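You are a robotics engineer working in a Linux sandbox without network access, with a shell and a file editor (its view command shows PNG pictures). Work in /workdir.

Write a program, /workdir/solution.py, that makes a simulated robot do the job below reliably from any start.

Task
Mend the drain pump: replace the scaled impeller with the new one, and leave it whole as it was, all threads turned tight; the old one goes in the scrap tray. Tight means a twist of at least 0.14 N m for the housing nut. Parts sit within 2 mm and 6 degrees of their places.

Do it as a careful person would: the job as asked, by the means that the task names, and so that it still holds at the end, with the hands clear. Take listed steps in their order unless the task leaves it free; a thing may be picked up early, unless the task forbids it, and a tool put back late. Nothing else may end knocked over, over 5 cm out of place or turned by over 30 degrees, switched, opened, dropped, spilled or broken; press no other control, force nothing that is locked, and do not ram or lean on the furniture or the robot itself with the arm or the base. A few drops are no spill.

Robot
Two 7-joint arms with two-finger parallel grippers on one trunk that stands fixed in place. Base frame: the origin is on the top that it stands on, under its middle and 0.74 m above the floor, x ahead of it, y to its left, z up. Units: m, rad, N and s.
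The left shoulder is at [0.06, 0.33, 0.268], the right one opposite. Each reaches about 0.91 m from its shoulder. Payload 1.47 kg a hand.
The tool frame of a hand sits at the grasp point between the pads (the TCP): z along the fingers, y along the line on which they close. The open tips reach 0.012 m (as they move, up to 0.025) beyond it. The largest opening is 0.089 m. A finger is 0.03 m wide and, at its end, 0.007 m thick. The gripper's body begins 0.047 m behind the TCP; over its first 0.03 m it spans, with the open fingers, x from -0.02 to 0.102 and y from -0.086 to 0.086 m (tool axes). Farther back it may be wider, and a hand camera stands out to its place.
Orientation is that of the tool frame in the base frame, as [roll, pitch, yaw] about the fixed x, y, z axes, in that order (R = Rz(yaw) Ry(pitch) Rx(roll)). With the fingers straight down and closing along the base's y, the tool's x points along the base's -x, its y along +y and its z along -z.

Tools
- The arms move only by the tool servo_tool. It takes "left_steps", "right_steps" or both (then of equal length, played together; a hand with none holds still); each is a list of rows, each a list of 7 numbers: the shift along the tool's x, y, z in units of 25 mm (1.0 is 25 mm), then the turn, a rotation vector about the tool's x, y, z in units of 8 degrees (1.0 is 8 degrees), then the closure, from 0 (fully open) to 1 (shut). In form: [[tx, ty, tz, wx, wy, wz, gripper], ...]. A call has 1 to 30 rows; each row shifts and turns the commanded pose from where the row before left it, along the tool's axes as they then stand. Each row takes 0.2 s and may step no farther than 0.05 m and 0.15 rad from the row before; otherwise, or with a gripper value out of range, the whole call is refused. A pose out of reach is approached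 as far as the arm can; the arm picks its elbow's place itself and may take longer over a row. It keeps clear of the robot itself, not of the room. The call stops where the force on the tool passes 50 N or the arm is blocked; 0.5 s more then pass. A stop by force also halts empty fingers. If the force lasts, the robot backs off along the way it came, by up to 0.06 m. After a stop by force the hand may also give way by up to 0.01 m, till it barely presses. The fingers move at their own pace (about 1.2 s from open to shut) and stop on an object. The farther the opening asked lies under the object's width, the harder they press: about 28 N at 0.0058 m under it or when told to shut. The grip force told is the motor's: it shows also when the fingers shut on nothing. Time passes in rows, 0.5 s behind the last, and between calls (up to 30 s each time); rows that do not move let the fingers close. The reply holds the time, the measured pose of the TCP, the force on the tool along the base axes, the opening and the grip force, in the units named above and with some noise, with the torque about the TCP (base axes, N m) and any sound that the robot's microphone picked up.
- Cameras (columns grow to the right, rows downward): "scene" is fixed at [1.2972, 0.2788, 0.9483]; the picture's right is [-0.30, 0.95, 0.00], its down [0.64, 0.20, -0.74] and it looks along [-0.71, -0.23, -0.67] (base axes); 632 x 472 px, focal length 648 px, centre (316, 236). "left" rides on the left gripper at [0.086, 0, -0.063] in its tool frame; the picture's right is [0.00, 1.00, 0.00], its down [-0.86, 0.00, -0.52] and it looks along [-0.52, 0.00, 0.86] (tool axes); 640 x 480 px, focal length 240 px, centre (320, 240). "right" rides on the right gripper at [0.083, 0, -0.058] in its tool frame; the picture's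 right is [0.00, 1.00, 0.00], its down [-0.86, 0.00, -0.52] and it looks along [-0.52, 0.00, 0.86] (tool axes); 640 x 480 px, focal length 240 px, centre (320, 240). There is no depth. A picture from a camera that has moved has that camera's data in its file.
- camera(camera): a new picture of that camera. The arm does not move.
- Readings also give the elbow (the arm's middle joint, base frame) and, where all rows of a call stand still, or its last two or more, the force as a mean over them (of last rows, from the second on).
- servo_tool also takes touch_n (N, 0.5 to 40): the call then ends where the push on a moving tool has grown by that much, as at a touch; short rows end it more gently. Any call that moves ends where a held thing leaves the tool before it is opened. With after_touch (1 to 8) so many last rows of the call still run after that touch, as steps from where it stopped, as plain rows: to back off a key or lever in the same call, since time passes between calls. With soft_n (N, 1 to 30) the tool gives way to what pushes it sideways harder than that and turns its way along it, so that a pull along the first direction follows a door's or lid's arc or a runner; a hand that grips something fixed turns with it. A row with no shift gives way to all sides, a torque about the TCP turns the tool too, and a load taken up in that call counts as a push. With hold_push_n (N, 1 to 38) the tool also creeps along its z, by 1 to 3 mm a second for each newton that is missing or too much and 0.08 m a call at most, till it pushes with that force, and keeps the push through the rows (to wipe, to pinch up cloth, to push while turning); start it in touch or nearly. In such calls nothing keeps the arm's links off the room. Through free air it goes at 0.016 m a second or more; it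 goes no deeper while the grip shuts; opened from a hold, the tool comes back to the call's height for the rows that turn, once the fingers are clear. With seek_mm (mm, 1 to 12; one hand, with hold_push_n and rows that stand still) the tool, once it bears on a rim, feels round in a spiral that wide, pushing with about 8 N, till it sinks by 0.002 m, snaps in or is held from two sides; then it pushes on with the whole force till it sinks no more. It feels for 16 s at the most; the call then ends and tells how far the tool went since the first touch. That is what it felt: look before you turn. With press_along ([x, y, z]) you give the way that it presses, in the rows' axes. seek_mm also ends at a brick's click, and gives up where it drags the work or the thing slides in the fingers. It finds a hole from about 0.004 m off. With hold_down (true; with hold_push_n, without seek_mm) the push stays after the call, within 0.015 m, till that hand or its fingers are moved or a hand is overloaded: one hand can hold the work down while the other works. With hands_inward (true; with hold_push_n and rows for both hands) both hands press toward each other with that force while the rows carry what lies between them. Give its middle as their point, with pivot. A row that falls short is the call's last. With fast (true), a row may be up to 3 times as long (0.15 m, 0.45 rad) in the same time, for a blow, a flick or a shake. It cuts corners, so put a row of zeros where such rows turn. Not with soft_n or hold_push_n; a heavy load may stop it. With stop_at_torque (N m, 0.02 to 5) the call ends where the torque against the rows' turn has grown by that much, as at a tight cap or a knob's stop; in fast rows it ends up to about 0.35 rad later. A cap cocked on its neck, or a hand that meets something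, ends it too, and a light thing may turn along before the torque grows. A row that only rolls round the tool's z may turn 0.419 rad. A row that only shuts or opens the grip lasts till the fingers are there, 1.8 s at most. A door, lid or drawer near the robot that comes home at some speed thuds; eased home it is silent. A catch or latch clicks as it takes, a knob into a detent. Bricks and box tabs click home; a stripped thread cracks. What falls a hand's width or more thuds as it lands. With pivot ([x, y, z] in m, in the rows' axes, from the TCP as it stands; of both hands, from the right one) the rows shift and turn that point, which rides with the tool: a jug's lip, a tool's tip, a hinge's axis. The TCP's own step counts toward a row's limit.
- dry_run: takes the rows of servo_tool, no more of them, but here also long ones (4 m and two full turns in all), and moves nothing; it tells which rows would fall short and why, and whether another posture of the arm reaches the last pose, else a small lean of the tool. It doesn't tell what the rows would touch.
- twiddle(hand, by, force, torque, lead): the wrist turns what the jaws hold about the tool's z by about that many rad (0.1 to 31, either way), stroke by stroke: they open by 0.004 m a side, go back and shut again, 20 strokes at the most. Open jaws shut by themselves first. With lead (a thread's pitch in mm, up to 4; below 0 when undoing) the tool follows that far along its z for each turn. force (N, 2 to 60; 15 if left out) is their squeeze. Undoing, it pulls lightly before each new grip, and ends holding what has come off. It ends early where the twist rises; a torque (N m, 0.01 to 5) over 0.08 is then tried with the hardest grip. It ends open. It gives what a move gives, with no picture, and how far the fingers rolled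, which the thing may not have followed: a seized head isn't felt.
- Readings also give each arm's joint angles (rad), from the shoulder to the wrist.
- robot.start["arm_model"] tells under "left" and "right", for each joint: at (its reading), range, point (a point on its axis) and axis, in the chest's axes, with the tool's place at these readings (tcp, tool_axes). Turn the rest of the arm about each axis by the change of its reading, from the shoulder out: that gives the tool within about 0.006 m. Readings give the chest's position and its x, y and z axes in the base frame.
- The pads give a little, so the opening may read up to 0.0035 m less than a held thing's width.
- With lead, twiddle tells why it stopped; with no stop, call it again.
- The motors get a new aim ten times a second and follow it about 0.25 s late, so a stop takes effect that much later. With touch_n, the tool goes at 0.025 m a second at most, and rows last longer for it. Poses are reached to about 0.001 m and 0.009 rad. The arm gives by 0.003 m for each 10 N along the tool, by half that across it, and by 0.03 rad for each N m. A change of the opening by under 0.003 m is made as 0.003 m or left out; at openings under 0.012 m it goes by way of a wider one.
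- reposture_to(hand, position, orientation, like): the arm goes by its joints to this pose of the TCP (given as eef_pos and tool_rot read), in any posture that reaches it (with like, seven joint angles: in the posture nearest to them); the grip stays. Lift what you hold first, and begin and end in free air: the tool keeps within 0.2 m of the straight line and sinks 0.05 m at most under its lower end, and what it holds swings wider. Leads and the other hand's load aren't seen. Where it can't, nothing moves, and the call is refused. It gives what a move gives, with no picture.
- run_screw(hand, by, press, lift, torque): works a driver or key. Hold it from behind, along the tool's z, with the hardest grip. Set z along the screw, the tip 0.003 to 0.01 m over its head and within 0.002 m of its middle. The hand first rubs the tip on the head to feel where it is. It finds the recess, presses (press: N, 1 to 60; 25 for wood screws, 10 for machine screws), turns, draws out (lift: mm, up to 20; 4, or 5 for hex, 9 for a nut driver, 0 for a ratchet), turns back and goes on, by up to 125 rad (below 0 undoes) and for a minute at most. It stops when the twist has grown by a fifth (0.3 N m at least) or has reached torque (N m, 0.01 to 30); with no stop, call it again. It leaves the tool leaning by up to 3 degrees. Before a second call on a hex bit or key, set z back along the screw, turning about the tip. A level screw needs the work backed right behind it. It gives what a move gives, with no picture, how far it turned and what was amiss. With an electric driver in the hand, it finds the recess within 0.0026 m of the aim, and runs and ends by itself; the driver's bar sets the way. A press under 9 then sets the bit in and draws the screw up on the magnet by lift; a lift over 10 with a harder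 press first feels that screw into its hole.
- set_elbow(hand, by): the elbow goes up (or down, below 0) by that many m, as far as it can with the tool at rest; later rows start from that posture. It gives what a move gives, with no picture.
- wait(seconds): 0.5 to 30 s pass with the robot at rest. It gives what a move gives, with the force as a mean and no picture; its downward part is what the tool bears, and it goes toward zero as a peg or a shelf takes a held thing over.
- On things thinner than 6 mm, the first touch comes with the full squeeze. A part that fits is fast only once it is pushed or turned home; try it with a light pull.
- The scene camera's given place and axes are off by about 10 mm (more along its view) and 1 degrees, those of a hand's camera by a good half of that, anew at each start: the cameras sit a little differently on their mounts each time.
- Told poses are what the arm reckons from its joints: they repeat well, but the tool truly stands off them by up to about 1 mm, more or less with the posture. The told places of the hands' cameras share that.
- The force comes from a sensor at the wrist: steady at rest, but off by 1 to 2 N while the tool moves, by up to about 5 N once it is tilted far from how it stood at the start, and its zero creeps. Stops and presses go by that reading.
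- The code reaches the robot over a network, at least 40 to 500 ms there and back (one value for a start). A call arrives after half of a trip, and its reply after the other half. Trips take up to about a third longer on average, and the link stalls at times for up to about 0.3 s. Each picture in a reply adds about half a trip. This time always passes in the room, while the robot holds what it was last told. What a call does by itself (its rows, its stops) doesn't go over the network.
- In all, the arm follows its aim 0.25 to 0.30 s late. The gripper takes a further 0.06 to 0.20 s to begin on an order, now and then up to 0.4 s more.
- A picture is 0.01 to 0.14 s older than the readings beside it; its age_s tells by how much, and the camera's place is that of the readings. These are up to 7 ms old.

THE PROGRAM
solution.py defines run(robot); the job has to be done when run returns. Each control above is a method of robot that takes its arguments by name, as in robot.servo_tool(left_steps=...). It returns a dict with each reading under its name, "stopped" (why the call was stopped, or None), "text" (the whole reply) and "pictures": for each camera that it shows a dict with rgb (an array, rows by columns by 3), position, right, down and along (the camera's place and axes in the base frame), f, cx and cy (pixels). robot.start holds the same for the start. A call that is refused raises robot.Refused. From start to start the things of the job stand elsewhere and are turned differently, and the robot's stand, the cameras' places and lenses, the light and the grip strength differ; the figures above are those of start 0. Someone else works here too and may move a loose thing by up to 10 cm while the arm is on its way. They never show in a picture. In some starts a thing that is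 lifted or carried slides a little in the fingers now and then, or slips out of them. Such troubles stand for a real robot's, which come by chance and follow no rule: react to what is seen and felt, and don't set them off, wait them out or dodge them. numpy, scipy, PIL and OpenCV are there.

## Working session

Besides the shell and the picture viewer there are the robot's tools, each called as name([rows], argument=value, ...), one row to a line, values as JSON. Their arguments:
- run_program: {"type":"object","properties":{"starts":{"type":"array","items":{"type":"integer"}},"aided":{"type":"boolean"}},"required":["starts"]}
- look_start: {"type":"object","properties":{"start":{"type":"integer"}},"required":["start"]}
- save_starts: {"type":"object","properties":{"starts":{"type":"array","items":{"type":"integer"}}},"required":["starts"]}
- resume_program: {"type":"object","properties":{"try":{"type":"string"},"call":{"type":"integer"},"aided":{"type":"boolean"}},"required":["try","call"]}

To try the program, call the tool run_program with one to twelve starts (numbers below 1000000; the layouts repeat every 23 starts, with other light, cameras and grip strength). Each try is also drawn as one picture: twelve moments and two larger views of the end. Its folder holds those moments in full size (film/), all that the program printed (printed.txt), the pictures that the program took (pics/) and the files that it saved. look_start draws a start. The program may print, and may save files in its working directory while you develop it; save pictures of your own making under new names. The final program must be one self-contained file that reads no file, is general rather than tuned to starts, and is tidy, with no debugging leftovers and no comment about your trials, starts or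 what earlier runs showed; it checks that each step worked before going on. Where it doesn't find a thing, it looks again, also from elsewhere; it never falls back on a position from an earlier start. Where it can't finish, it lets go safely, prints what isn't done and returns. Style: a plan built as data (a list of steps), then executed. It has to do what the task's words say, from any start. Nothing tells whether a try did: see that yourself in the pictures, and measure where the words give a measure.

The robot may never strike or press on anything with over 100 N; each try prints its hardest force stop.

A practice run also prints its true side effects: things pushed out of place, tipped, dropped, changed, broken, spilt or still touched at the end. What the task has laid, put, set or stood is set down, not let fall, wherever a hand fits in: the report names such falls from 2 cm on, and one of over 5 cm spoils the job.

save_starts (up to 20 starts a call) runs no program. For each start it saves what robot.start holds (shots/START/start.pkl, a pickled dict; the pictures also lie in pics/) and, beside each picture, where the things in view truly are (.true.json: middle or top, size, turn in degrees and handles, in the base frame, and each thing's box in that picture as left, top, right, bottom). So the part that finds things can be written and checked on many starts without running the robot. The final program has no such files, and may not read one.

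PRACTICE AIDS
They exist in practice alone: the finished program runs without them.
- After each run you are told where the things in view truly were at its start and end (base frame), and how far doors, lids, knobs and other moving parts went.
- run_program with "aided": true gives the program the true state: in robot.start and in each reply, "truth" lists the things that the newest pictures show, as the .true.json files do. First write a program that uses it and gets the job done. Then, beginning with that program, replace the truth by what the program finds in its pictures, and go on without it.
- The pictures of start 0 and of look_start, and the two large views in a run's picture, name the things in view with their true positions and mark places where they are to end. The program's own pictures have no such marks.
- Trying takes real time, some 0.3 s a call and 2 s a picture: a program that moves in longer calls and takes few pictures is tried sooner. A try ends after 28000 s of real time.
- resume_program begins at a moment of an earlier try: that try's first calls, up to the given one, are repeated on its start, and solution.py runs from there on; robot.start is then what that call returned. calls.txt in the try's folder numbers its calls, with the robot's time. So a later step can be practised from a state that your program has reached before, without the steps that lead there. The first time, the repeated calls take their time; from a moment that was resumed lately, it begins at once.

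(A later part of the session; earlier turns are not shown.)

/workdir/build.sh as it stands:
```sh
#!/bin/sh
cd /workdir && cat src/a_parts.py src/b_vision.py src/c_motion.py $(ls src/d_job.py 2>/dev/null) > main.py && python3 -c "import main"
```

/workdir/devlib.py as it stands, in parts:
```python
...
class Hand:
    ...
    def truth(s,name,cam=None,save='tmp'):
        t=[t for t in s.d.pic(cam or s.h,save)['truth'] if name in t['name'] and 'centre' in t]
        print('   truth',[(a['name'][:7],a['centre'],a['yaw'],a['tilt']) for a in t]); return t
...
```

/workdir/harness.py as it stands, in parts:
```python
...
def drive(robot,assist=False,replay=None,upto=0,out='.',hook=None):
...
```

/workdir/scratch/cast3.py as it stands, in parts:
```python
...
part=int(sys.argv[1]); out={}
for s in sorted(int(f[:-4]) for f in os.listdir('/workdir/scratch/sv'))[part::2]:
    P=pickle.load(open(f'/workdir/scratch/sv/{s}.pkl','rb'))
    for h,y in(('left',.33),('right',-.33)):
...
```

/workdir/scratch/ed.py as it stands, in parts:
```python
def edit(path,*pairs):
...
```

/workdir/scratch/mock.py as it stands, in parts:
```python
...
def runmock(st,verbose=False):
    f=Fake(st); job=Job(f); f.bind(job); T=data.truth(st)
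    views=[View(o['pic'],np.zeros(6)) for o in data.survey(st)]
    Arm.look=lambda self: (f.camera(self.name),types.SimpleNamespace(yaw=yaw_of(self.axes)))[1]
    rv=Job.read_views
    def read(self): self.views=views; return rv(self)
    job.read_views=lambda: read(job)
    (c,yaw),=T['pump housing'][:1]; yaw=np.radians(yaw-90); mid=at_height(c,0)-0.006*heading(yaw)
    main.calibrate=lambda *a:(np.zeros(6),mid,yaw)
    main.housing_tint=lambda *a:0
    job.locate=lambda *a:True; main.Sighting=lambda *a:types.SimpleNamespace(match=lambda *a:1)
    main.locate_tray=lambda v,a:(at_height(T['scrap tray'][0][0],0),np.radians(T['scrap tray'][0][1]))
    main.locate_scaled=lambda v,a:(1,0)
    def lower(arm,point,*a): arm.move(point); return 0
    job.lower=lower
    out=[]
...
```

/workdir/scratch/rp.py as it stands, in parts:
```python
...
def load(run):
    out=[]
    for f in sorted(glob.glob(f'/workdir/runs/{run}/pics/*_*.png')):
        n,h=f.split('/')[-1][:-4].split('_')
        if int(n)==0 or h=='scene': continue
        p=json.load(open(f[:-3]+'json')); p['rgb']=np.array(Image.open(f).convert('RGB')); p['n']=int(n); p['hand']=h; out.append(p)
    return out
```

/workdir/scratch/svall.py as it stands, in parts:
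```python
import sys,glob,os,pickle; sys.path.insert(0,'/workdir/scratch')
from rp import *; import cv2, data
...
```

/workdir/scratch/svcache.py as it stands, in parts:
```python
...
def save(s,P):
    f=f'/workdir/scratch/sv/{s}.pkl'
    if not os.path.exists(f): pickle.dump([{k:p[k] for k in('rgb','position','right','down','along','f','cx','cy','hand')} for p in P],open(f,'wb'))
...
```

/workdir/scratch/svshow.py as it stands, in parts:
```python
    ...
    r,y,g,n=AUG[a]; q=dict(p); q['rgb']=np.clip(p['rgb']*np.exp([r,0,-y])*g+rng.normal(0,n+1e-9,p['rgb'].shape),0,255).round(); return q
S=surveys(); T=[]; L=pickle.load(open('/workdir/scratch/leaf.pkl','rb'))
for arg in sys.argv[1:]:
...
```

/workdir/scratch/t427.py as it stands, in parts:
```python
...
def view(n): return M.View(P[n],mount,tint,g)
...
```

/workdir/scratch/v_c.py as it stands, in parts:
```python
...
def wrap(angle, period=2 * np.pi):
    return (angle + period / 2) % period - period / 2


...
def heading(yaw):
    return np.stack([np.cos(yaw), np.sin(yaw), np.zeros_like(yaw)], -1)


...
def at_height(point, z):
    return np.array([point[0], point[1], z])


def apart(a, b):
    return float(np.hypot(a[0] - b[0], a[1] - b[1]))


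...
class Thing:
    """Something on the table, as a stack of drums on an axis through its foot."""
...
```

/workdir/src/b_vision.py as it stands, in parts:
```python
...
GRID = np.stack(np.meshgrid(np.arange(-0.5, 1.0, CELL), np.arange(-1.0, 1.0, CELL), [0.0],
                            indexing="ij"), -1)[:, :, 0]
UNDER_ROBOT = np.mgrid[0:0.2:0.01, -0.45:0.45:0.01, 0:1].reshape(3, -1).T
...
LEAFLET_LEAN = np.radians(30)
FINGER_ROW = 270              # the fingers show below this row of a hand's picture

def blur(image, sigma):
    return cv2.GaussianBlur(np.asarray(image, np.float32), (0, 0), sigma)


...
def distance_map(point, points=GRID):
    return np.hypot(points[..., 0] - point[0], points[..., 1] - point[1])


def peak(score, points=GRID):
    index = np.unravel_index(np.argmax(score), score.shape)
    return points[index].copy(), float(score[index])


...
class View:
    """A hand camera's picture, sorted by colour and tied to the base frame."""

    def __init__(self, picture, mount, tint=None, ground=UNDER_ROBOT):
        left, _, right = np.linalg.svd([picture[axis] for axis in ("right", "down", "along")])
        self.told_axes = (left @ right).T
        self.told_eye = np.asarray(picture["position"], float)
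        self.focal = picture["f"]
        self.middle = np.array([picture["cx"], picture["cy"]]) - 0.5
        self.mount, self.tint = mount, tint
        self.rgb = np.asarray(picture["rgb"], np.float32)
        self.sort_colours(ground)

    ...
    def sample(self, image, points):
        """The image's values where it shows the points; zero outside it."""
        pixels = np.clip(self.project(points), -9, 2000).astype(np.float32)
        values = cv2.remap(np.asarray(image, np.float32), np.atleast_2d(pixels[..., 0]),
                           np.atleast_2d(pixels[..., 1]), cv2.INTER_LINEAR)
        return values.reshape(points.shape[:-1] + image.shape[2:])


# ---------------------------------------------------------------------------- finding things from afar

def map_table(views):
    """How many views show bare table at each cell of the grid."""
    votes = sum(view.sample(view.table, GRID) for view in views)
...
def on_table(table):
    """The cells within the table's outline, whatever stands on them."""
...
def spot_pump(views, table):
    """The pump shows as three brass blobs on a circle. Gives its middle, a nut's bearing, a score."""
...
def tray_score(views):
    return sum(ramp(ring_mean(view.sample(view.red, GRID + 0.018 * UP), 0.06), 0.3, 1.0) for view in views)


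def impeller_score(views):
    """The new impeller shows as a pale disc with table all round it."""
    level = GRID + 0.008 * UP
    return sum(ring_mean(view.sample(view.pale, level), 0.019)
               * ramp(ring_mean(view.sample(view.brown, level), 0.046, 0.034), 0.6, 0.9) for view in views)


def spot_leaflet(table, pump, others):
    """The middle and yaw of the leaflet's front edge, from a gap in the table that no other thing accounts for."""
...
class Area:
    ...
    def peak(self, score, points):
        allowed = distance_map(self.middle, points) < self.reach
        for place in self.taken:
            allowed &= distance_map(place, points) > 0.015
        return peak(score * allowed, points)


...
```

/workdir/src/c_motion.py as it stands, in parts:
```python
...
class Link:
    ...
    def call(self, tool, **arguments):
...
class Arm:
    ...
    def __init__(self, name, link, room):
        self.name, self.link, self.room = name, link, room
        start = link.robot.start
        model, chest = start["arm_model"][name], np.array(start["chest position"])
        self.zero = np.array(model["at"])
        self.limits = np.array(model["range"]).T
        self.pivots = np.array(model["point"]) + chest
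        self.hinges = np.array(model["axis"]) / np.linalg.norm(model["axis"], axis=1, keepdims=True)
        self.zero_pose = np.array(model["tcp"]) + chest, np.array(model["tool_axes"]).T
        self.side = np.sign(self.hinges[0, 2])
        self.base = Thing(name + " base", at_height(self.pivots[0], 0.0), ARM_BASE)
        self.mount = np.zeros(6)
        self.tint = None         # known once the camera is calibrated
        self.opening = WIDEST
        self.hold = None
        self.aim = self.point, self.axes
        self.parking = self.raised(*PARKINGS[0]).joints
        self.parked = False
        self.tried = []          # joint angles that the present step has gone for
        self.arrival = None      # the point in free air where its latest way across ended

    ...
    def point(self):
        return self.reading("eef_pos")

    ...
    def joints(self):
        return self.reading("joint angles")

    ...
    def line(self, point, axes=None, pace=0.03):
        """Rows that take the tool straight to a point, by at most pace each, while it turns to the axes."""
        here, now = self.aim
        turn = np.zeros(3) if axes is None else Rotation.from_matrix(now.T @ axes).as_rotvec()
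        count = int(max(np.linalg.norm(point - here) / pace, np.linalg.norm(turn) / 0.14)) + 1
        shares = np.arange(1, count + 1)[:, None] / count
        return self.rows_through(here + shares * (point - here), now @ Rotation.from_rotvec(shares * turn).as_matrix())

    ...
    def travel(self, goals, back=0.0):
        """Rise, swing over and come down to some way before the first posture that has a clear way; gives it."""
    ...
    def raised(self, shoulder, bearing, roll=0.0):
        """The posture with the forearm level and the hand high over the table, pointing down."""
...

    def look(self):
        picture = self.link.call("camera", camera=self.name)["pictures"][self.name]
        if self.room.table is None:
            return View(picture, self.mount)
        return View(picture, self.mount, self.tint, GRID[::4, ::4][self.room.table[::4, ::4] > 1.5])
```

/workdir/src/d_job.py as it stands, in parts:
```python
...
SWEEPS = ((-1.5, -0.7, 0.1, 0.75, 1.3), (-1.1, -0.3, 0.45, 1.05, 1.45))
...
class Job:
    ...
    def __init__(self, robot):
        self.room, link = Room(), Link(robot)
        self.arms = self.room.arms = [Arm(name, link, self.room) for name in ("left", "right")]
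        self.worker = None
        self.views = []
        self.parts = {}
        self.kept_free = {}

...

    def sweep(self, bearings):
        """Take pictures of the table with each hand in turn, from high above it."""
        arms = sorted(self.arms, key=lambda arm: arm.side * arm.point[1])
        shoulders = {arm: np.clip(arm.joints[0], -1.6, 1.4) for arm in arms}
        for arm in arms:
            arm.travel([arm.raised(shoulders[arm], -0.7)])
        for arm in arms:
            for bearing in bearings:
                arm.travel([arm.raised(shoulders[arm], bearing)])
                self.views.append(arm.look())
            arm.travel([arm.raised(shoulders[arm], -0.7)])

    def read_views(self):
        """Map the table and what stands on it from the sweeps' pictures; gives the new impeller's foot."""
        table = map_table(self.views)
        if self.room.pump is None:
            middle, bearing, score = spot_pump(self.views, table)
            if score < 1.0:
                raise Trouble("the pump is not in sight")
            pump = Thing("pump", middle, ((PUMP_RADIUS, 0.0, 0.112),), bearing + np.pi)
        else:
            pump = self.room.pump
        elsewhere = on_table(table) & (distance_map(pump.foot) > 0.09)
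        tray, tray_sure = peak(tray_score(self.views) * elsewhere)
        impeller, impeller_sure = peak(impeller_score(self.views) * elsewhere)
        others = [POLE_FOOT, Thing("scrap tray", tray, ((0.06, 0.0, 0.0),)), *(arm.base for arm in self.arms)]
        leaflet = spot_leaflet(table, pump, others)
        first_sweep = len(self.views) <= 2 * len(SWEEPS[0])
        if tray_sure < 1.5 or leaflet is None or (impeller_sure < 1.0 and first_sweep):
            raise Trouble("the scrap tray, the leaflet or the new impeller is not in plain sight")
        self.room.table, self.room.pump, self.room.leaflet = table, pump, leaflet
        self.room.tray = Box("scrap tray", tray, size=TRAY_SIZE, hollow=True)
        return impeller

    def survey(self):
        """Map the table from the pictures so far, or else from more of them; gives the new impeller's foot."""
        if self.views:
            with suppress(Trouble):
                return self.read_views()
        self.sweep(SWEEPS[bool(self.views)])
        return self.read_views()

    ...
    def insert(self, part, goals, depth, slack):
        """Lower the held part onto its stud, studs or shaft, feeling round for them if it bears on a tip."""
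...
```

```bash
cd /workdir && python3 - <<'E'
import sys; sys.path.insert(0,'scratch')
from ed import edit
edit('src/b_vision.py',
 ("FINGER_ROW = 270 ","ARM_WHITE = np.array([0.94, 1.0, 1.045])     # red, green and blue of the arms' paint\nFINGER_ROW = 270 "),
 ("def __init__(self, picture, mount, tint=None, ground=UNDER_ROBOT):","def __init__(self, picture, mount, gains=1.0, tint=None, ground=UNDER_ROBOT):"),
 ('self.rgb = np.asarray(picture["rgb"], np.float32)','self.rgb = np.minimum(np.asarray(picture["rgb"], float) * gains, 255).astype(np.float32)'),
 ('''

# ---------------------------------------------------------------------------- finding things from afar
''','''

def white_balance(views, base):
    """Gains for red, green and blue that undo a camera's colour cast, from views that show an arm's white base."""
    points = base.foot + np.mgrid[-3:4, -3:4, 3:21].reshape(3, -1).T * 0.01
    whites = np.vstack([view.sample(blur(view.rgb, 1.5), points) for view in views])
    whites = np.vstack([whites[(whites.min(1) > 60) & (whites.max(1) < 235)], [ARM_WHITE] * 20])
    gains = ARM_WHITE / np.median(whites / whites[:, 1:2], 0)
    return gains / gains.min()


# ---------------------------------------------------------------------------- finding things from afar
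'''))
edit('src/c_motion.py',
 ("        self.tint = None         # known once","        self.gains = np.ones(3)\n        self.tint = None         # known once"),
 ("    def look(self):","\n\n\n" ,"") if False else ("    def look(self):\n        picture = self.link.call(\"camera\", camera=self.name)[\"pictures\"][self.name]\n        if self.room.table is None:\n            return View(picture, self.mount)\n        return View(picture, self.mount, self.tint, GRID[::4, ::4][self.room.table[::4, ::4] > 1.5])",
  "    def picture(self):\n        return self.link.call(\"camera\", camera=self.name)[\"pictures\"][self.name]\n\n    def look(self):\n        ground = GRID[::4, ::4][self.room.table[::4, ::4] > 1.5]\n        return View(self.picture(), self.mount, self.gains, self.tint, ground)"))
edit('src/d_job.py',
 ("        self.views = []\n","        self.sweeps = 0\n        self.views = []          # of the latest two sweeps\n"),
 ("    def sweep(self, bearings):","    def read_views",'''    def sweep(self):
        """Take pictures of the table with each hand in turn, from high above it, and balance their colours."""
        bearings, views = SWEEPS[self.sweeps % len(SWEEPS)], []
        arms = sorted(self.arms, key=lambda arm: arm.side * arm.point[1])
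        shoulders = {arm: np.clip(arm.joints[0], -1.6, 1.4) for arm in arms}
        for arm in arms:
            arm.travel([arm.raised(shoulders[arm], -0.7)])
        for arm in arms:
            pictures = []
            for bearing in bearings:
                arm.travel([arm.raised(shoulders[arm], bearing)])
                pictures.append(arm.picture())
            arm.travel([arm.raised(shoulders[arm], -0.7)])
            if not self.sweeps:
                arm.gains = white_balance([View(picture, arm.mount) for picture in pictures], arm.base)
            views += [View(picture, arm.mount, arm.gains) for picture in pictures]
        self.sweeps, self.views = self.sweeps + 1, self.views[-len(views):] + views

'''),
 ("        first_sweep = len(self.views) <= 2 * len(SWEEPS[0])\n",""),
 ("(impeller_sure < 1.0 and first_sweep)","(impeller_sure < 1.0 and self.sweeps < 2)"),
 ("self.sweep(SWEEPS[bool(self.views)])","self.sweep()"))
E
./build.sh
cat > scratch/svt.py <<'E'
import sys; sys.path.insert(0,'/workdir/scratch')
from svall import *
part=int(sys.argv[1]); augs=sys.argv[2].split(','); only=[int(a) for a in sys.argv[3:]]
# (red, yellow, gain, noise) for left, right
N=(0,0,1,0)
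AUG=dict(n=(N,N),raw=(N,N),cL=((-.22,-.13,1,0),N),wL=((.2,.15,1,0),N),cR=(N,(-.22,-.13,1,0)),wR=(N,(.2,.15,1,0)),gm=((-.15,.15,1,0),(.15,-.15,1,0)),mg=((.15,-.15,1,0),(-.15,.15,1,0)),d=((0,0,.7,2),)*2,b=((0,0,1.35,0),)*2)
def aug(p,a,rng):
    r,y,g,n=AUG[a][p['hand']=='right']; q=dict(p); x=p['rgb'].astype(float)
    x=np.where(x.min(-1,keepdims=True)>250,x*1.15,x)
    q['rgb']=np.clip(x*np.exp([r,0,-y])*g+rng.normal(0,n+1e-9,x.shape),0,255).round(); return q
bases={h:M.Thing('b',np.array([0.06,y,0]),M.ARM_BASE) for h,y in(('left',.33),('right',-.33))}
for s in [s for s in sorted(int(f[:-4]) for f in os.listdir('/workdir/scratch/sv')) if not only or s in only][part::2]:
    P=pickle.load(open(f'/workdir/scratch/sv/{s}.pkl','rb')); T=data.truth(s%23); (c,yaw),=T['pump housing'][:1]; mid=M.at_height(c,0)-0.006*M.heading(np.radians(yaw-90)); line=[]
    leaf=pickle.load(open('/workdir/scratch/leaf.pkl','rb'))[s%23]
    for a in augs:
        rng=np.random.default_rng(0); Q=[aug(p,a,rng) for p in P]
        sc0=M.View.sort_colours; M.View.sort_colours=lambda *a:None
        G={h:1.0 if a=='raw' else M.white_balance([M.View(p,np.zeros(6)) for p in Q if p['hand']==h],bases[h]) for h in bases}
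        M.View.sort_colours=sc0
        V=[M.View(p,np.zeros(6),G[p['hand']]) for p in Q]
        table=M.map_table(V); pm,b,sc=M.spot_pump(V,table); el=M.on_table(table)&(M.distance_map(mid)>0.09)
        tr,ts=M.peak(M.tray_score(V)*el); im,isc=M.peak(M.impeller_score(V)*el); bad=''
        lf=M.spot_leaflet(table,M.Thing('p',mid,((M.PUMP_RADIUS,0,.1),)),[M.POLE_FOOT,M.Thing('t',tr,((.06,0,0),)),*bases.values()])
        if pm is None or M.apart(pm,mid)>0.015 or sc<1: bad+=' PUMP%.1f'%sc
        if M.apart(tr,T['scrap tray'][0][0])>0.03 or ts<1.5: bad+=' TRAY%.1f'%ts
        if M.apart(im,T['new impeller'][0][0])>0.015 or isc<0.6: bad+=' IMP%.0f'%(1e3*M.apart(im,T['new impeller'][0][0]))
        if lf is None: bad+=' NOLEAF'; le=0
        else:
            le=M.apart(lf,leaf)*1e3; ye=abs(np.degrees(M.wrap(lf[2]-leaf[2])))
            if le>25 or ye>4: bad+=' LEAF%.0f/%.0f'%(le,ye)
        line.append(f"{a}:{sc:.1f}/{ts:.1f}/{isc:.1f}/{le:.0f}"+bad)
        g=np.clip(table/table.max(),0,1)**0.5*255; img=np.dstack([g,g,(table>0)*255]).astype(np.uint8)
        for l,col in((leaf,(0,255,0)),(lf,(255,0,0))):
            if l is None: continue
            pts=[M.at_height(l,0)+u*0.21*M.heading(l[2])+v*0.193*M.heading(l[2]+np.pi/2) for u,v in((-1,0),(1,0),(1,1),(-1,1))]
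            cv2.polylines(img,[((np.array(pts)[:,:2]-M.GRID[0,0,:2])/M.CELL)[:,::-1].round().astype(np.int32)],True,col,1)
        cv2.circle(img,((im[:2]-M.GRID[0,0,:2])/M.CELL)[::-1].round().astype(int).tolist(),9,(255,0,0))
        img=np.ascontiguousarray(img[:310,60:440][::-1,::-1]); cv2.putText(img,f'{s}:{a}',(5,15),0,.5,(255,255,0)); cv2.imwrite(f'/tmp/map_{a}_{s}.png',img[:,:,::-1])
    print(s,' | '.join(line),flush=True)
E
export OMP_NUM_THREADS=1; (timeout 560 python3 scratch/svt.py 0 raw,n > /tmp/a0.txt & timeout 560 python3 scratch/svt.py 1 raw,n > /tmp/a1.txt; wait); sort -n /tmp/a0.txt /tmp/a1.txt
```

```text
0 raw:3.3/5.0/4.0/0 | n:3.2/5.0/4.0/0
1 raw:2.4/3.6/2.0/0 | n:2.5/3.5/2.5/0
2 raw:3.2/6.0/4.1/2 | n:3.2/6.0/4.1/0
3 raw:3.3/3.0/3.0/2 | n:3.3/3.0/3.0/0
4 raw:3.8/7.2/1.9/0 | n:3.9/7.2/1.9/3
5 raw:1.9/2.9/3.6/6 | n:1.9/2.9/3.4/6
6 raw:2.5/4.8/3.1/2 | n:2.6/4.9/3.1/2
7 raw:3.0/5.5/4.0/2 | n:3.0/5.5/4.0/2
8 raw:2.3/6.0/0.9/2 | n:2.3/6.0/0.9/2
9 raw:2.7/3.7/4.5/2 | n:2.7/3.7/5.3/4
10 raw:3.2/5.0/4.0/2 | n:3.2/5.1/4.0/2
11 raw:2.5/3.6/2.9/2 | n:2.6/3.5/3.1/4
12 raw:3.2/6.7/3.0/2 | n:3.2/6.7/2.9/3
13 raw:2.5/5.5/3.9/2 | n:2.5/5.4/3.9/2
14 raw:3.9/6.7/5.0/4 | n:3.9/6.7/5.0/3
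15 raw:3.8/4.6/4.9/2 | n:4.1/4.8/4.8/2
16 raw:3.6/6.5/2.1/0 | n:3.8/6.5/2.1/0
17 raw:4.5/6.7/6.3/2 | n:4.7/6.7/6.6/2
18 raw:2.8/7.0/2.1/3 | n:2.8/7.0/2.1/2
19 raw:3.5/6.6/4.0/3 | n:3.5/6.6/3.9/0
20 raw:1.9/5.5/4.0/2 | n:2.0/5.4/4.0/4
21 raw:2.4/6.6/4.8/0 | n:2.4/6.6/4.8/2
22 raw:5.3/4.8/4.0/2 | n:5.4/4.8/4.1/2
207 raw:3.8/5.1/5.5/11 | n:3.8/5.1/5.6/11
208 raw:4.2/4.7/4.0/3 LEAF3/5 | n:4.2/4.7/4.0/3 LEAF3/5
210 raw:3.9/4.3/3.3/14 LEAF14/4 | n:3.9/4.3/3.3/14 LEAF14/4
211 raw:2.7/6.4/2.5/3 | n:2.6/6.4/3.0/4
215 raw:2.8/7.8/0.9/4 IMP15 | n:2.8/7.8/1.1/3 IMP15
216 raw:3.1/4.6/4.8/4 | n:3.1/4.7/4.8/4
219 raw:4.8/7.2/3.0/7 | n:4.8/7.2/3.0/7
220 raw:2.8/4.7/4.7/10 | n:2.8/4.7/4.8/10
300 raw:3.8/4.3/4.0/7 | n:3.8/4.3/4.1/6
302 raw:2.4/3.8/3.6/4 | n:2.4/3.8/3.6/2
303 raw:2.6/6.3/3.5/9 | n:2.8/6.2/3.4/12
305 raw:4.2/4.8/5.1/19 | n:4.3/4.9/5.3/17 LEAF17/4
307 raw:1.6/7.7/0.7/17 | n:1.7/7.7/1.1/17
308 raw:3.4/4.7/3.9/8 | n:3.4/4.7/3.9/6
315 raw:2.3/7.2/2.0/21 IMP16 | n:2.4/7.2/2.0/20 IMP16
319 raw:3.8/6.8/4.7/13 | n:3.8/6.8/4.8/12
414 raw:4.5/4.9/5.8/9 | n:4.4/4.9/5.8/9
416 raw:3.8/4.8/5.1/7 | n:3.8/4.7/5.1/7
419 raw:3.8/4.7/4.0/11 | n:3.8/4.7/4.0/10
421 raw:3.0/4.7/3.7/13 | n:3.0/4.8/3.7/13
424 raw:4.0/5.4/4.7/4 IMP17 | n:3.9/5.4/4.6/4 IMP17
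425 raw:3.9/6.3/5.0/4 | n:4.0/6.3/5.0/3
427 raw:2.1/4.7/3.8/4 | n:2.3/4.7/4.2/4
428 raw:2.9/7.4/4.5/17 | n:2.9/7.4/4.4/18
429 raw:2.2/5.0/4.3/11 | n:2.1/5.0/4.3/11
431 raw:4.3/7.5/4.5/4 | n:4.3/7.4/4.6/6
484 raw:3.3/4.5/4.0/15 | n:3.3/4.5/4.1/13
486 raw:4.0/4.1/4.2/13 | n:4.2/4.1/4.2/14
488 raw:3.8/5.7/4.0/9 | n:4.0/5.6/4.0/9
489 raw:3.8/5.4/5.2/8 LEAF8/6 | n:3.9/5.4/5.3/7 LEAF7/5
491 raw:3.0/7.6/1.8/4 | n:3.0/7.6/1.6/4
498 raw:3.8/4.8/4.8/0 | n:3.6/4.8/4.8/2
504 raw:4.3/6.3/5.1/2 | n:4.3/6.3/5.1/3
690 raw:4.8/5.4/5.9/6 | n:4.9/5.4/5.9/3
691 raw:3.4/4.5/3.9/3 | n:3.5/4.8/3.9/2
693 raw:2.7/0.3/1.7/0 TRAY0.3 NOLEAF | n:3.3/3.8/3.6/6 LEAF6/4
694 raw:2.9/7.2/3.5/3 | n:2.9/7.2/3.5/3
695 raw:2.3/5.5/3.9/6 | n:2.3/5.5/3.9/6
696 raw:3.9/5.0/5.1/12 | n:3.9/5.0/5.1/12
697 raw:4.0/4.9/4.0/10 | n:3.9/4.9/4.0/11
698 raw:1.7/7.1/1.0/2 | n:1.7/7.2/0.9/0
699 raw:3.4/4.8/4.8/4 | n:3.5/4.8/4.8/4
700 raw:1.2/5.0/3.0/21 | n:1.3/5.3/3.2/22 LEAF22/4
701 raw:3.1/5.8/5.0/19 LEAF19/5 | n:3.2/6.0/5.0/16 LEAF16/5
```

save_starts(starts=[1020,1021,1022,1023,1024,1025,1026,1027,1028,1029,1030,1031,1032,1033,1034,1035,1036,1037,1038,1039])

```text
shots/1020: start.pkl, pics/000_scene.true.json, pics/000_right.true.json, pics/000_left.true.json
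shots/1021: start.pkl, pics/000_scene.true.json, pics/000_right.true.json, pics/000_left.true.json
shots/1022: start.pkl, pics/000_scene.true.json, pics/000_right.true.json, pics/000_left.true.json
shots/1023: start.pkl, pics/000_scene.true.json, pics/000_right.true.json, pics/000_left.true.json
shots/1024: start.pkl, pics/000_scene.true.json, pics/000_right.true.json, pics/000_left.true.json
shots/1025: start.pkl, pics/000_scene.true.json, pics/000_right.true.json, pics/000_left.true.json
shots/1026: start.pkl, pics/000_scene.true.json, pics/000_right.true.json, pics/000_left.true.json
shots/1027: start.pkl, pics/000_scene.true.json, pics/000_right.true.json, pics/000_left.true.json
shots/1028: start.pkl, pics/000_scene.true.json, pics/000_right.true.json, pics/000_left.true.json
shots/1029: start.pkl, pics/000_scene.true.json, pics/000_right.true.json, pics/000_left.true.json
shots/1030: start.pkl, pics/000_scene.true.json, pics/000_right.true.json, pics/000_left.true.json
shots/1031: start.pkl, pics/000_scene.true.json, pics/000_right.true.json, pics/000_left.true.json
shots/1032: start.pkl, pics/000_scene.true.json, pics/000_right.true.json, pics/000_left.true.json
shots/1033: start.pkl, pics/000_scene.true.json, pics/000_right.true.json, pics/000_left.true.json
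shots/1034: start.pkl, pics/000_scene.true.json, pics/000_right.true.json, pics/000_left.true.json
shots/1035: start.pkl, pics/000_scene.true.json, pics/000_right.true.json, pics/000_left.true.json
shots/1036: start.pkl, pics/000_scene.true.json, pics/000_right.true.json, pics/000_left.true.json
shots/1037: start.pkl, pics/000_scene.true.json, pics/000_right.true.json, pics/000_left.true.json
shots/1038: start.pkl, pics/000_scene.true.json, pics/000_right.true.json, pics/000_left.true.json
shots/1039: start.pkl, pics/000_scene.true.json, pics/000_right.true.json, pics/000_left.true.json
```

save_starts(starts=[1040,1041,1042,1043,1044,1045,1046,1047,1048,1049,1050,1051,1052,1053,1054,1055,1056,1057,1058,1059])

```text
shots/1040: start.pkl, pics/000_scene.true.json, pics/000_right.true.json, pics/000_left.true.json
shots/1041: start.pkl, pics/000_scene.true.json, pics/000_right.true.json, pics/000_left.true.json
shots/1042: start.pkl, pics/000_scene.true.json, pics/000_right.true.json, pics/000_left.true.json
shots/1043: start.pkl, pics/000_scene.true.json, pics/000_right.true.json, pics/000_left.true.json
shots/1044: start.pkl, pics/000_scene.true.json, pics/000_right.true.json, pics/000_left.true.json
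shots/1045: start.pkl, pics/000_scene.true.json, pics/000_right.true.json, pics/000_left.true.json
shots/1046: start.pkl, pics/000_scene.true.json, pics/000_right.true.json, pics/000_left.true.json
shots/1047: start.pkl, pics/000_scene.true.json, pics/000_right.true.json, pics/000_left.true.json
shots/1048: start.pkl, pics/000_scene.true.json, pics/000_right.true.json, pics/000_left.true.json
shots/1049: start.pkl, pics/000_scene.true.json, pics/000_right.true.json, pics/000_left.true.json
shots/1050: start.pkl, pics/000_scene.true.json, pics/000_right.true.json, pics/000_left.true.json
shots/1051: start.pkl, pics/000_scene.true.json, pics/000_right.true.json, pics/000_left.true.json
shots/1052: start.pkl, pics/000_scene.true.json, pics/000_right.true.json, pics/000_left.true.json
shots/1053: start.pkl, pics/000_scene.true.json, pics/000_right.true.json, pics/000_left.true.json
shots/1054: start.pkl, pics/000_scene.true.json, pics/000_right.true.json, pics/000_left.true.json
shots/1055: start.pkl, pics/000_scene.true.json, pics/000_right.true.json, pics/000_left.true.json
shots/1056: start.pkl, pics/000_scene.true.json, pics/000_right.true.json, pics/000_left.true.json
shots/1057: start.pkl, pics/000_scene.true.json, pics/000_right.true.json, pics/000_left.true.json
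shots/1058: start.pkl, pics/000_scene.true.json, pics/000_right.true.json, pics/000_left.true.json
shots/1059: start.pkl, pics/000_scene.true.json, pics/000_right.true.json, pics/000_left.true.json
```

save_starts(starts=[1060,1061,1062,1063,1064,1065,1066,1067,1068,1069,1070,1071,1072,1073,1074,1075,1076,1077,1078,1079])

```text
shots/1060: start.pkl, pics/000_scene.true.json, pics/000_right.true.json, pics/000_left.true.json
shots/1061: start.pkl, pics/000_scene.true.json, pics/000_right.true.json, pics/000_left.true.json
shots/1062: start.pkl, pics/000_scene.true.json, pics/000_right.true.json, pics/000_left.true.json
shots/1063: start.pkl, pics/000_scene.true.json, pics/000_right.true.json, pics/000_left.true.json
shots/1064: start.pkl, pics/000_scene.true.json, pics/000_right.true.json, pics/000_left.true.json
shots/1065: start.pkl, pics/000_scene.true.json, pics/000_right.true.json, pics/000_left.true.json
shots/1066: start.pkl, pics/000_scene.true.json, pics/000_right.true.json, pics/000_left.true.json
shots/1067: start.pkl, pics/000_scene.true.json, pics/000_right.true.json, pics/000_left.true.json
shots/1068: start.pkl, pics/000_scene.true.json, pics/000_right.true.json, pics/000_left.true.json
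shots/1069: start.pkl, pics/000_scene.true.json, pics/000_right.true.json, pics/000_left.true.json
shots/1070: start.pkl, pics/000_scene.true.json, pics/000_right.true.json, pics/000_left.true.json
shots/1071: start.pkl, pics/000_scene.true.json, pics/000_right.true.json, pics/000_left.true.json
shots/1072: start.pkl, pics/000_scene.true.json, pics/000_right.true.json, pics/000_left.true.json
shots/1073: start.pkl, pics/000_scene.true.json, pics/000_right.true.json, pics/000_left.true.json
shots/1074: start.pkl, pics/000_scene.true.json, pics/000_right.true.json, pics/000_left.true.json
shots/1075: start.pkl, pics/000_scene.true.json, pics/000_right.true.json, pics/000_left.true.json
shots/1076: start.pkl, pics/000_scene.true.json, pics/000_right.true.json, pics/000_left.true.json
shots/1077: start.pkl, pics/000_scene.true.json, pics/000_right.true.json, pics/000_left.true.json
shots/1078: start.pkl, pics/000_scene.true.json, pics/000_right.true.json, pics/000_left.true.json
shots/1079: start.pkl, pics/000_scene.true.json, pics/000_right.true.json, pics/000_left.true.json
```

save_starts(starts=[1080,1081,1082,1083,1084,1085,1086,1087,1088,1089,1090,1091,1092,1093,1094,1095,1096,1097,1098,1099])

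```text
shots/1080: start.pkl, pics/000_scene.true.json, pics/000_right.true.json, pics/000_left.true.json
shots/1081: start.pkl, pics/000_scene.true.json, pics/000_right.true.json, pics/000_left.true.json
shots/1082: start.pkl, pics/000_scene.true.json, pics/000_right.true.json, pics/000_left.true.json
shots/1083: start.pkl, pics/000_scene.true.json, pics/000_right.true.json, pics/000_left.true.json
shots/1084: start.pkl, pics/000_scene.true.json, pics/000_right.true.json, pics/000_left.true.json
shots/1085: start.pkl, pics/000_scene.true.json, pics/000_right.true.json, pics/000_left.true.json
shots/1086: start.pkl, pics/000_scene.true.json, pics/000_right.true.json, pics/000_left.true.json
shots/1087: start.pkl, pics/000_scene.true.json, pics/000_right.true.json, pics/000_left.true.json
shots/1088: start.pkl, pics/000_scene.true.json, pics/000_right.true.json, pics/000_left.true.json
shots/1089: start.pkl, pics/000_scene.true.json, pics/000_right.true.json, pics/000_left.true.json
shots/1090: start.pkl, pics/000_scene.true.json, pics/000_right.true.json, pics/000_left.true.json
shots/1091: start.pkl, pics/000_scene.true.json, pics/000_right.true.json, pics/000_left.true.json
shots/1092: start.pkl, pics/000_scene.true.json, pics/000_right.true.json, pics/000_left.true.json
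shots/1093: start.pkl, pics/000_scene.true.json, pics/000_right.true.json, pics/000_left.true.json
shots/1094: start.pkl, pics/000_scene.true.json, pics/000_right.true.json, pics/000_left.true.json
shots/1095: start.pkl, pics/000_scene.true.json, pics/000_right.true.json, pics/000_left.true.json
shots/1096: start.pkl, pics/000_scene.true.json, pics/000_right.true.json, pics/000_left.true.json
shots/1097: start.pkl, pics/000_scene.true.json, pics/000_right.true.json, pics/000_left.true.json
shots/1098: start.pkl, pics/000_scene.true.json, pics/000_right.true.json, pics/000_left.true.json
shots/1099: start.pkl, pics/000_scene.true.json, pics/000_right.true.json, pics/000_left.true.json
```

```bash
cd /workdir; export OMP_NUM_THREADS=1; S="208 211 215 220 302 307 315 421 427 429 431 489 491 693 695 698 700 701"; (timeout 570 python3 scratch/svt.py 0 cL,wL,cR,wR,gm,mg $S > /tmp/a0.txt & timeout 570 python3 scratch/svt.py 1 cL,wL,cR,wR,gm,mg $S > /tmp/a1.txt; wait); sort -n /tmp/a0.txt /tmp/a1.txt
```

```text
208 cL:4.1/4.7/4.0/3 LEAF3/5 | wL:4.1/4.7/4.0/3 LEAF3/5 | cR:4.2/4.7/4.0/3 LEAF3/5 | wR:4.2/4.7/4.0/3 LEAF3/5 | gm:4.2/4.7/4.0/3 LEAF3/5 | mg:4.1/4.7/4.0/3 LEAF3/5
211 cL:2.7/6.4/3.0/4 | wL:2.7/6.4/3.0/4 | cR:2.6/6.4/3.1/4 | wR:2.6/6.4/3.1/4 | gm:2.7/6.4/3.1/4 | mg:2.7/6.4/3.0/4
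215 cL:2.7/7.8/1.1/3 | wL:2.7/7.7/1.1/3 | cR:2.7/7.8/1.1/4 IMP15 | wR:2.6/7.8/1.1/4 IMP15 | gm:2.6/7.8/1.1/4 IMP15 | mg:2.7/7.8/1.1/3
220 cL:2.8/4.7/4.8/10 | wL:2.8/4.7/4.8/10 | cR:2.8/4.7/4.8/10 | wR:2.7/4.7/4.8/10 | gm:2.8/4.7/4.8/10 | mg:2.8/4.7/4.8/8
302 cL:2.3/3.8/3.6/4 | wL:2.2/3.8/3.6/6 | cR:2.4/3.8/3.6/2 | wR:2.4/3.8/3.6/2 | gm:2.4/3.8/3.6/2 | mg:2.2/3.8/3.6/6
307 cL:1.6/7.7/1.1/17 | wL:1.6/7.7/1.1/17 | cR:1.5/7.6/1.1/15 | wR:1.5/7.6/1.1/15 | gm:1.5/7.6/1.1/15 | mg:1.7/7.7/1.1/17
315 cL:2.4/7.2/2.0/20 IMP16 | wL:2.4/7.2/2.0/18 IMP16 | cR:2.4/7.2/2.0/20 IMP16 | wR:2.3/7.2/2.0/20 IMP16 | gm:2.4/7.2/2.0/20 IMP16 | mg:2.4/7.2/2.0/20 IMP16
421 cL:2.9/4.8/3.7/13 | wL:2.9/4.6/3.7/13 | cR:3.0/4.8/3.7/13 | wR:3.0/4.8/3.7/13 | gm:3.0/4.8/3.7/13 | mg:2.9/4.7/3.7/13
427 cL:2.0/4.6/4.2/4 | wL:1.9/4.6/4.2/4 | cR:2.3/4.6/4.2/4 | wR:2.2/4.6/4.2/4 | gm:2.3/4.6/4.1/4 | mg:2.0/4.6/4.2/4
429 cL:2.1/5.0/4.2/11 | wL:2.1/5.0/4.2/11 | cR:2.1/5.1/4.3/11 | wR:2.1/4.8/4.3/11 | gm:2.1/4.9/4.3/11 | mg:2.2/5.0/4.2/11
431 cL:4.3/7.4/4.6/6 | wL:4.3/7.4/4.6/6 | cR:4.3/7.4/4.6/6 | wR:4.3/7.4/4.6/6 | gm:4.3/7.4/4.6/6 | mg:4.3/7.4/4.6/6
489 cL:3.9/5.4/5.3/7 LEAF7/5 | wL:3.9/5.4/5.3/7 LEAF7/5 | cR:3.9/5.4/5.3/7 LEAF7/5 | wR:3.9/5.4/5.3/7 LEAF7/5 | gm:3.9/5.4/5.3/9 LEAF9/5 | mg:3.9/5.4/5.3/7 LEAF7/6
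491 cL:3.0/7.6/1.7/4 | wL:2.8/7.6/1.8/4 | cR:3.0/7.6/1.6/4 | wR:2.9/7.6/1.6/4 | gm:2.9/7.6/1.6/4 | mg:3.0/7.6/1.8/4
693 cL:3.3/3.8/3.6/6 LEAF6/4 | wL:3.3/3.8/3.5/6 | cR:3.3/3.8/3.6/6 LEAF6/4 | wR:3.3/3.8/3.6/6 LEAF6/4 | gm:3.3/3.8/3.5/6 | mg:3.3/3.8/3.7/4 LEAF4/4
695 cL:2.3/5.5/3.9/6 | wL:2.3/5.5/3.9/6 | cR:2.3/5.5/3.9/7 | wR:2.3/5.5/3.9/7 | gm:2.3/5.5/3.9/7 | mg:2.3/5.5/3.9/6
698 cL:1.7/7.2/0.9/0 | wL:1.7/7.0/1.0/0 | cR:1.7/7.2/0.9/0 | wR:1.6/7.2/0.9/0 | gm:1.6/7.2/0.9/0 | mg:1.7/7.1/0.9/0
700 cL:1.3/5.3/3.2/22 LEAF22/4 | wL:1.2/5.3/3.4/23 | cR:1.3/5.3/3.2/22 LEAF22/4 | wR:1.3/5.3/3.2/22 LEAF22/4 | gm:1.3/5.3/3.2/22 LEAF22/4 | mg:1.2/5.3/3.4/22
701 cL:3.2/6.0/5.0/16 LEAF16/5 | wL:3.2/6.0/5.0/16 LEAF16/5 | cR:3.2/6.0/5.0/16 LEAF16/5 | wR:3.2/5.9/5.0/16 LEAF16/5 | gm:3.2/6.0/5.0/14 LEAF14/4 | mg:3.2/6.1/5.0/16 LEAF16/5
```

```bash
cd /workdir && cat > scratch/camstat.py <<'E'
import sys,glob,os,pickle; import numpy as np, cv2
from PIL import Image
np.set_printoptions(precision=3,suppress=True,linewidth=200)
rows=[];ims=[]
dirs=[(int(d.split('/')[-1]),d+'/pics') for d in glob.glob('/workdir/shots/*') if int(d.split('/')[-1])>=1000]+[(int(d.split('start')[1]),d+'/pics') for d in glob.glob('/workdir/runs/04[1-9]_*')+glob.glob('/workdir/runs/035_*')]
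for s,d in sorted(dirs):
    for h in('left','right'):
        f=f'{d}/000_{h}.png'
        if not os.path.exists(f): continue
        a=np.array(Image.open(f).convert('RGB')).astype(np.float32); top=a[:265]; b=cv2.GaussianBlur(top,(0,0),1.5); l=np.log(b+3); r,y=l[...,0]-l[...,1],l[...,1]-l[...,2]
        g=top[...,1]; lap=g-cv2.blur(g,(3,3)); noise=np.median(np.abs(lap))*1.48
        def gm(sig): x=cv2.GaussianBlur(g,(0,0),sig); return np.hypot(cv2.Sobel(x,-1,1,0),cv2.Sobel(x,-1,0,1))
        g1,g2=gm(0.6),gm(2.0); sharp=np.percentile(g1,99.7)/np.percentile(g2,99.7)
        rows.append((s,h=='left',s%23,np.median(r),np.median(y),np.median(l[...,1]),noise,sharp,(top.max(-1)>250).mean())); ims.append(cv2.resize(a.astype(np.uint8),(240,180),interpolation=cv2.INTER_AREA))
R=np.array(rows); D=R.copy()
for k in range(23):
    for h in(0,1):
        m=(R[:,2]==k)&(R[:,1]==h); D[m,3:6]-=np.median(R[m,3:6],0)
print(len(R)); print(np.percentile(D[:,3:],[0,1,5,50,95,99,100],axis=0))
sheet=[]
for c,name in zip(range(3,9),('red','yellow','light','noise','sharp','sat')):
    o=np.argsort(D[:,c]); pick=list(o[:4])+list(o[-4:]); print(name,[(int(R[i,0]),'RL'[int(R[i,1])],round(float(D[i,c]),2)) for i in pick])
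    sheet.append(np.hstack([cv2.putText(ims[i].copy(),f"{name} {int(R[i,0])}{'RL'[int(R[i,1])]}",(3,14),0,.45,(255,0,0),1) for i in pick]))
Image.fromarray(np.vstack(sheet)).save('/tmp/s.png')
E
python3 scratch/camstat.py
```

```text
244
[[-0.204 -0.306 -0.627  0.822  1.382  0.   ]
 [-0.133 -0.133 -0.459  0.822  1.559  0.   ]
 [-0.064 -0.088 -0.28   0.987  1.701  0.   ]
 [ 0.     0.     0.     1.48   2.094  0.   ]
 [ 0.077  0.085  0.315  2.302  2.572  0.081]
 [ 0.119  0.107  0.398  2.467  2.923  0.181]
 [ 0.149  0.145  0.565  2.467  3.222  0.289]]
red [(1042, 'L', -0.2), (1066, 'R', -0.19), (693, 'L', -0.14), (700, 'L', -0.12), (1071, 'R', 0.12), (1071, 'L', 0.12), (1084, 'R', 0.12), (1018, 'R', 0.15)]
yellow [(1042, 'L', -0.31), (1087, 'R', -0.14), (1083, 'L', -0.14), (1061, 'R', -0.13), (1088, 'R', 0.11), (701, 'R', 0.11), (1086, 'L', 0.12), (1020, 'L', 0.14)]
light [(692, 'L', -0.63), (1022, 'L', -0.49), (1023, 'R', -0.48), (1059, 'R', -0.43), (1087, 'L', 0.4), (1087, 'R', 0.4), (1041, 'R', 0.43), (1069, 'R', 0.56)]
noise [(690, 'L', 0.82), (429, 'L', 0.82), (1006, 'L', 0.82), (1031, 'R', 0.82), (1090, 'R', 2.47), (1055, 'L', 2.47), (1057, 'L', 2.47), (1061, 'L', 2.47)]
sharp [(1044, 'R', 1.38), (1082, 'R', 1.44), (1075, 'R', 1.55), (1040, 'R', 1.57), (419, 'R', 2.88), (1085, 'R', 2.95), (1032, 'R', 2.97), (694, 'R', 3.22)]
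sat [(416, 'R', 0.0), (419, 'R', 0.0), (421, 'L', 0.0), (424, 'L', 0.0), (1058, 'L', 0.17), (1020, 'R', 0.19), (1037, 'L', 0.25), (1035, 'L', 0.29)]
```

View /tmp/s.png

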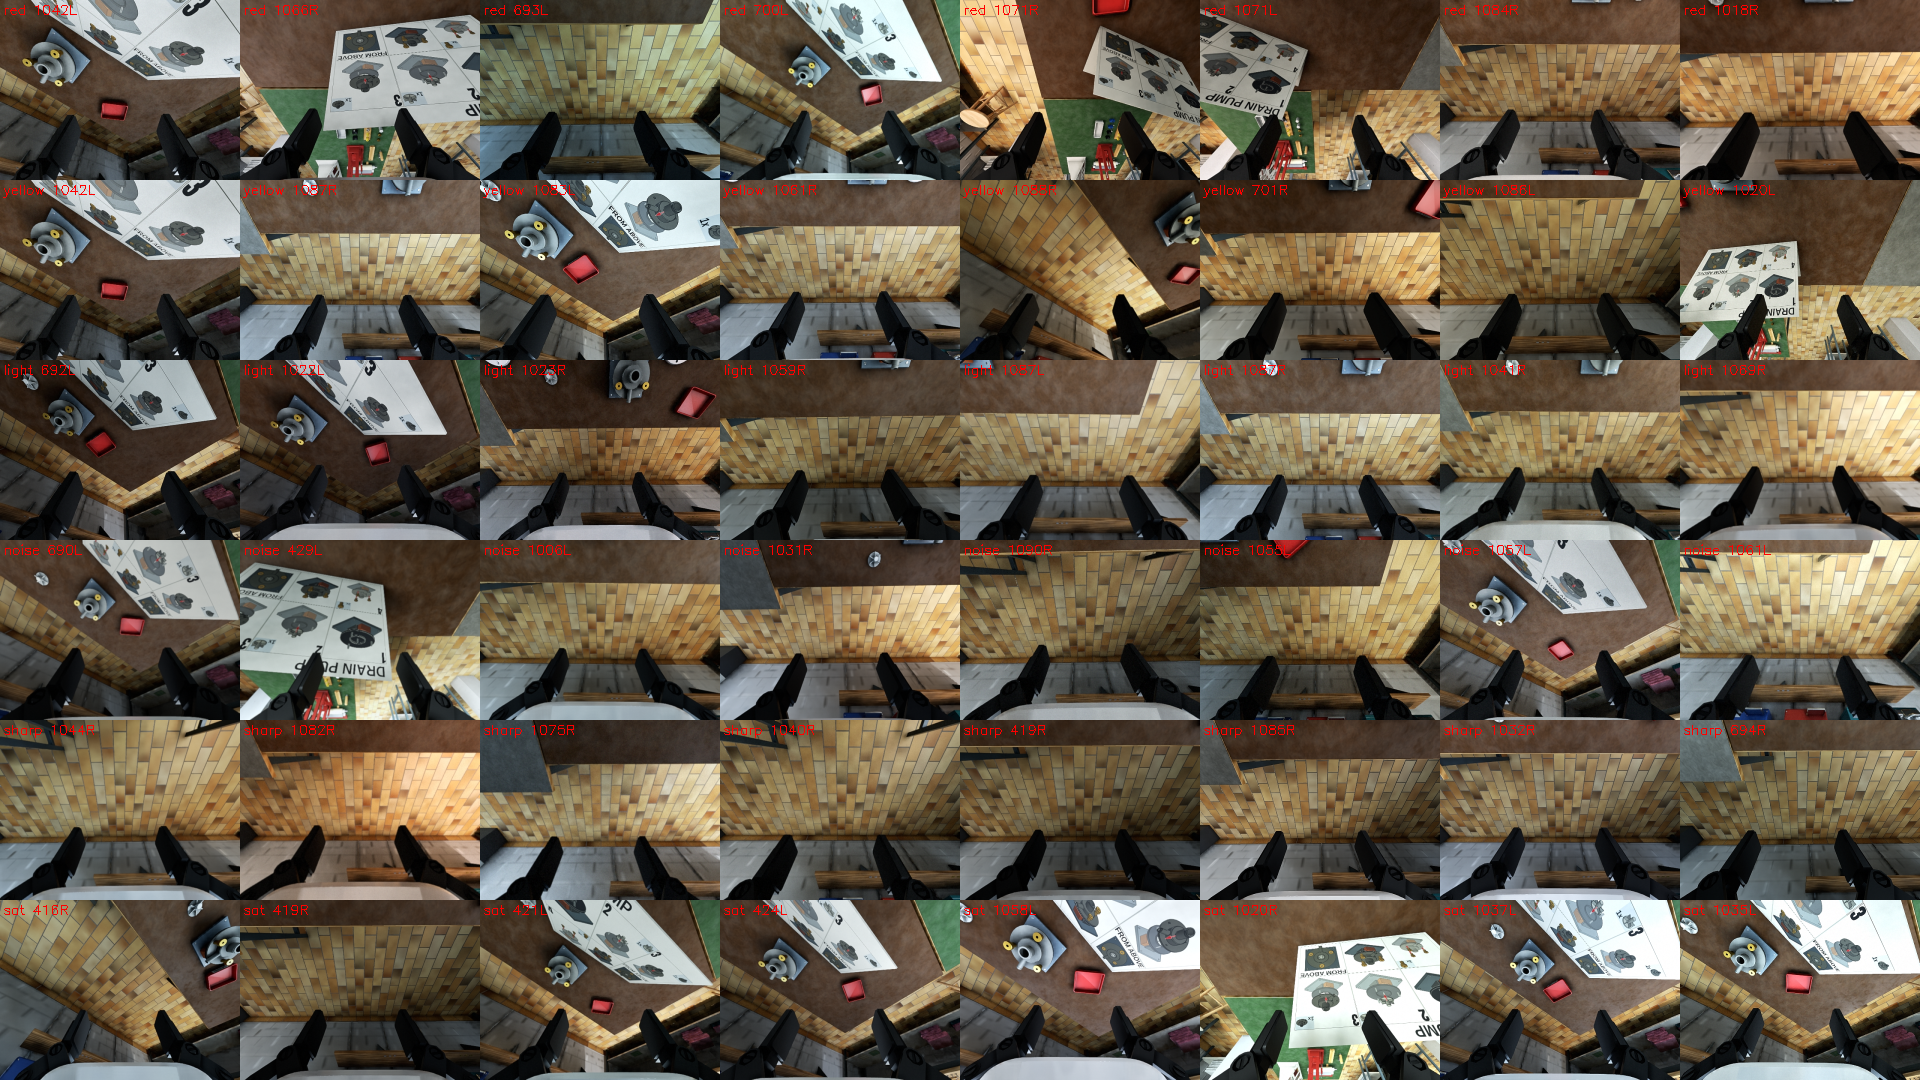

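```bash
cd /workdir && cp main.py scratch/v_d.py && cat > solution.py <<'E'
import os; os.environ['OMP_NUM_THREADS']='1'
import sys; sys.path.insert(0,'/workdir')
import harness
def run(robot):
    harness.drive(robot)
E
```

```text
(no output)
```

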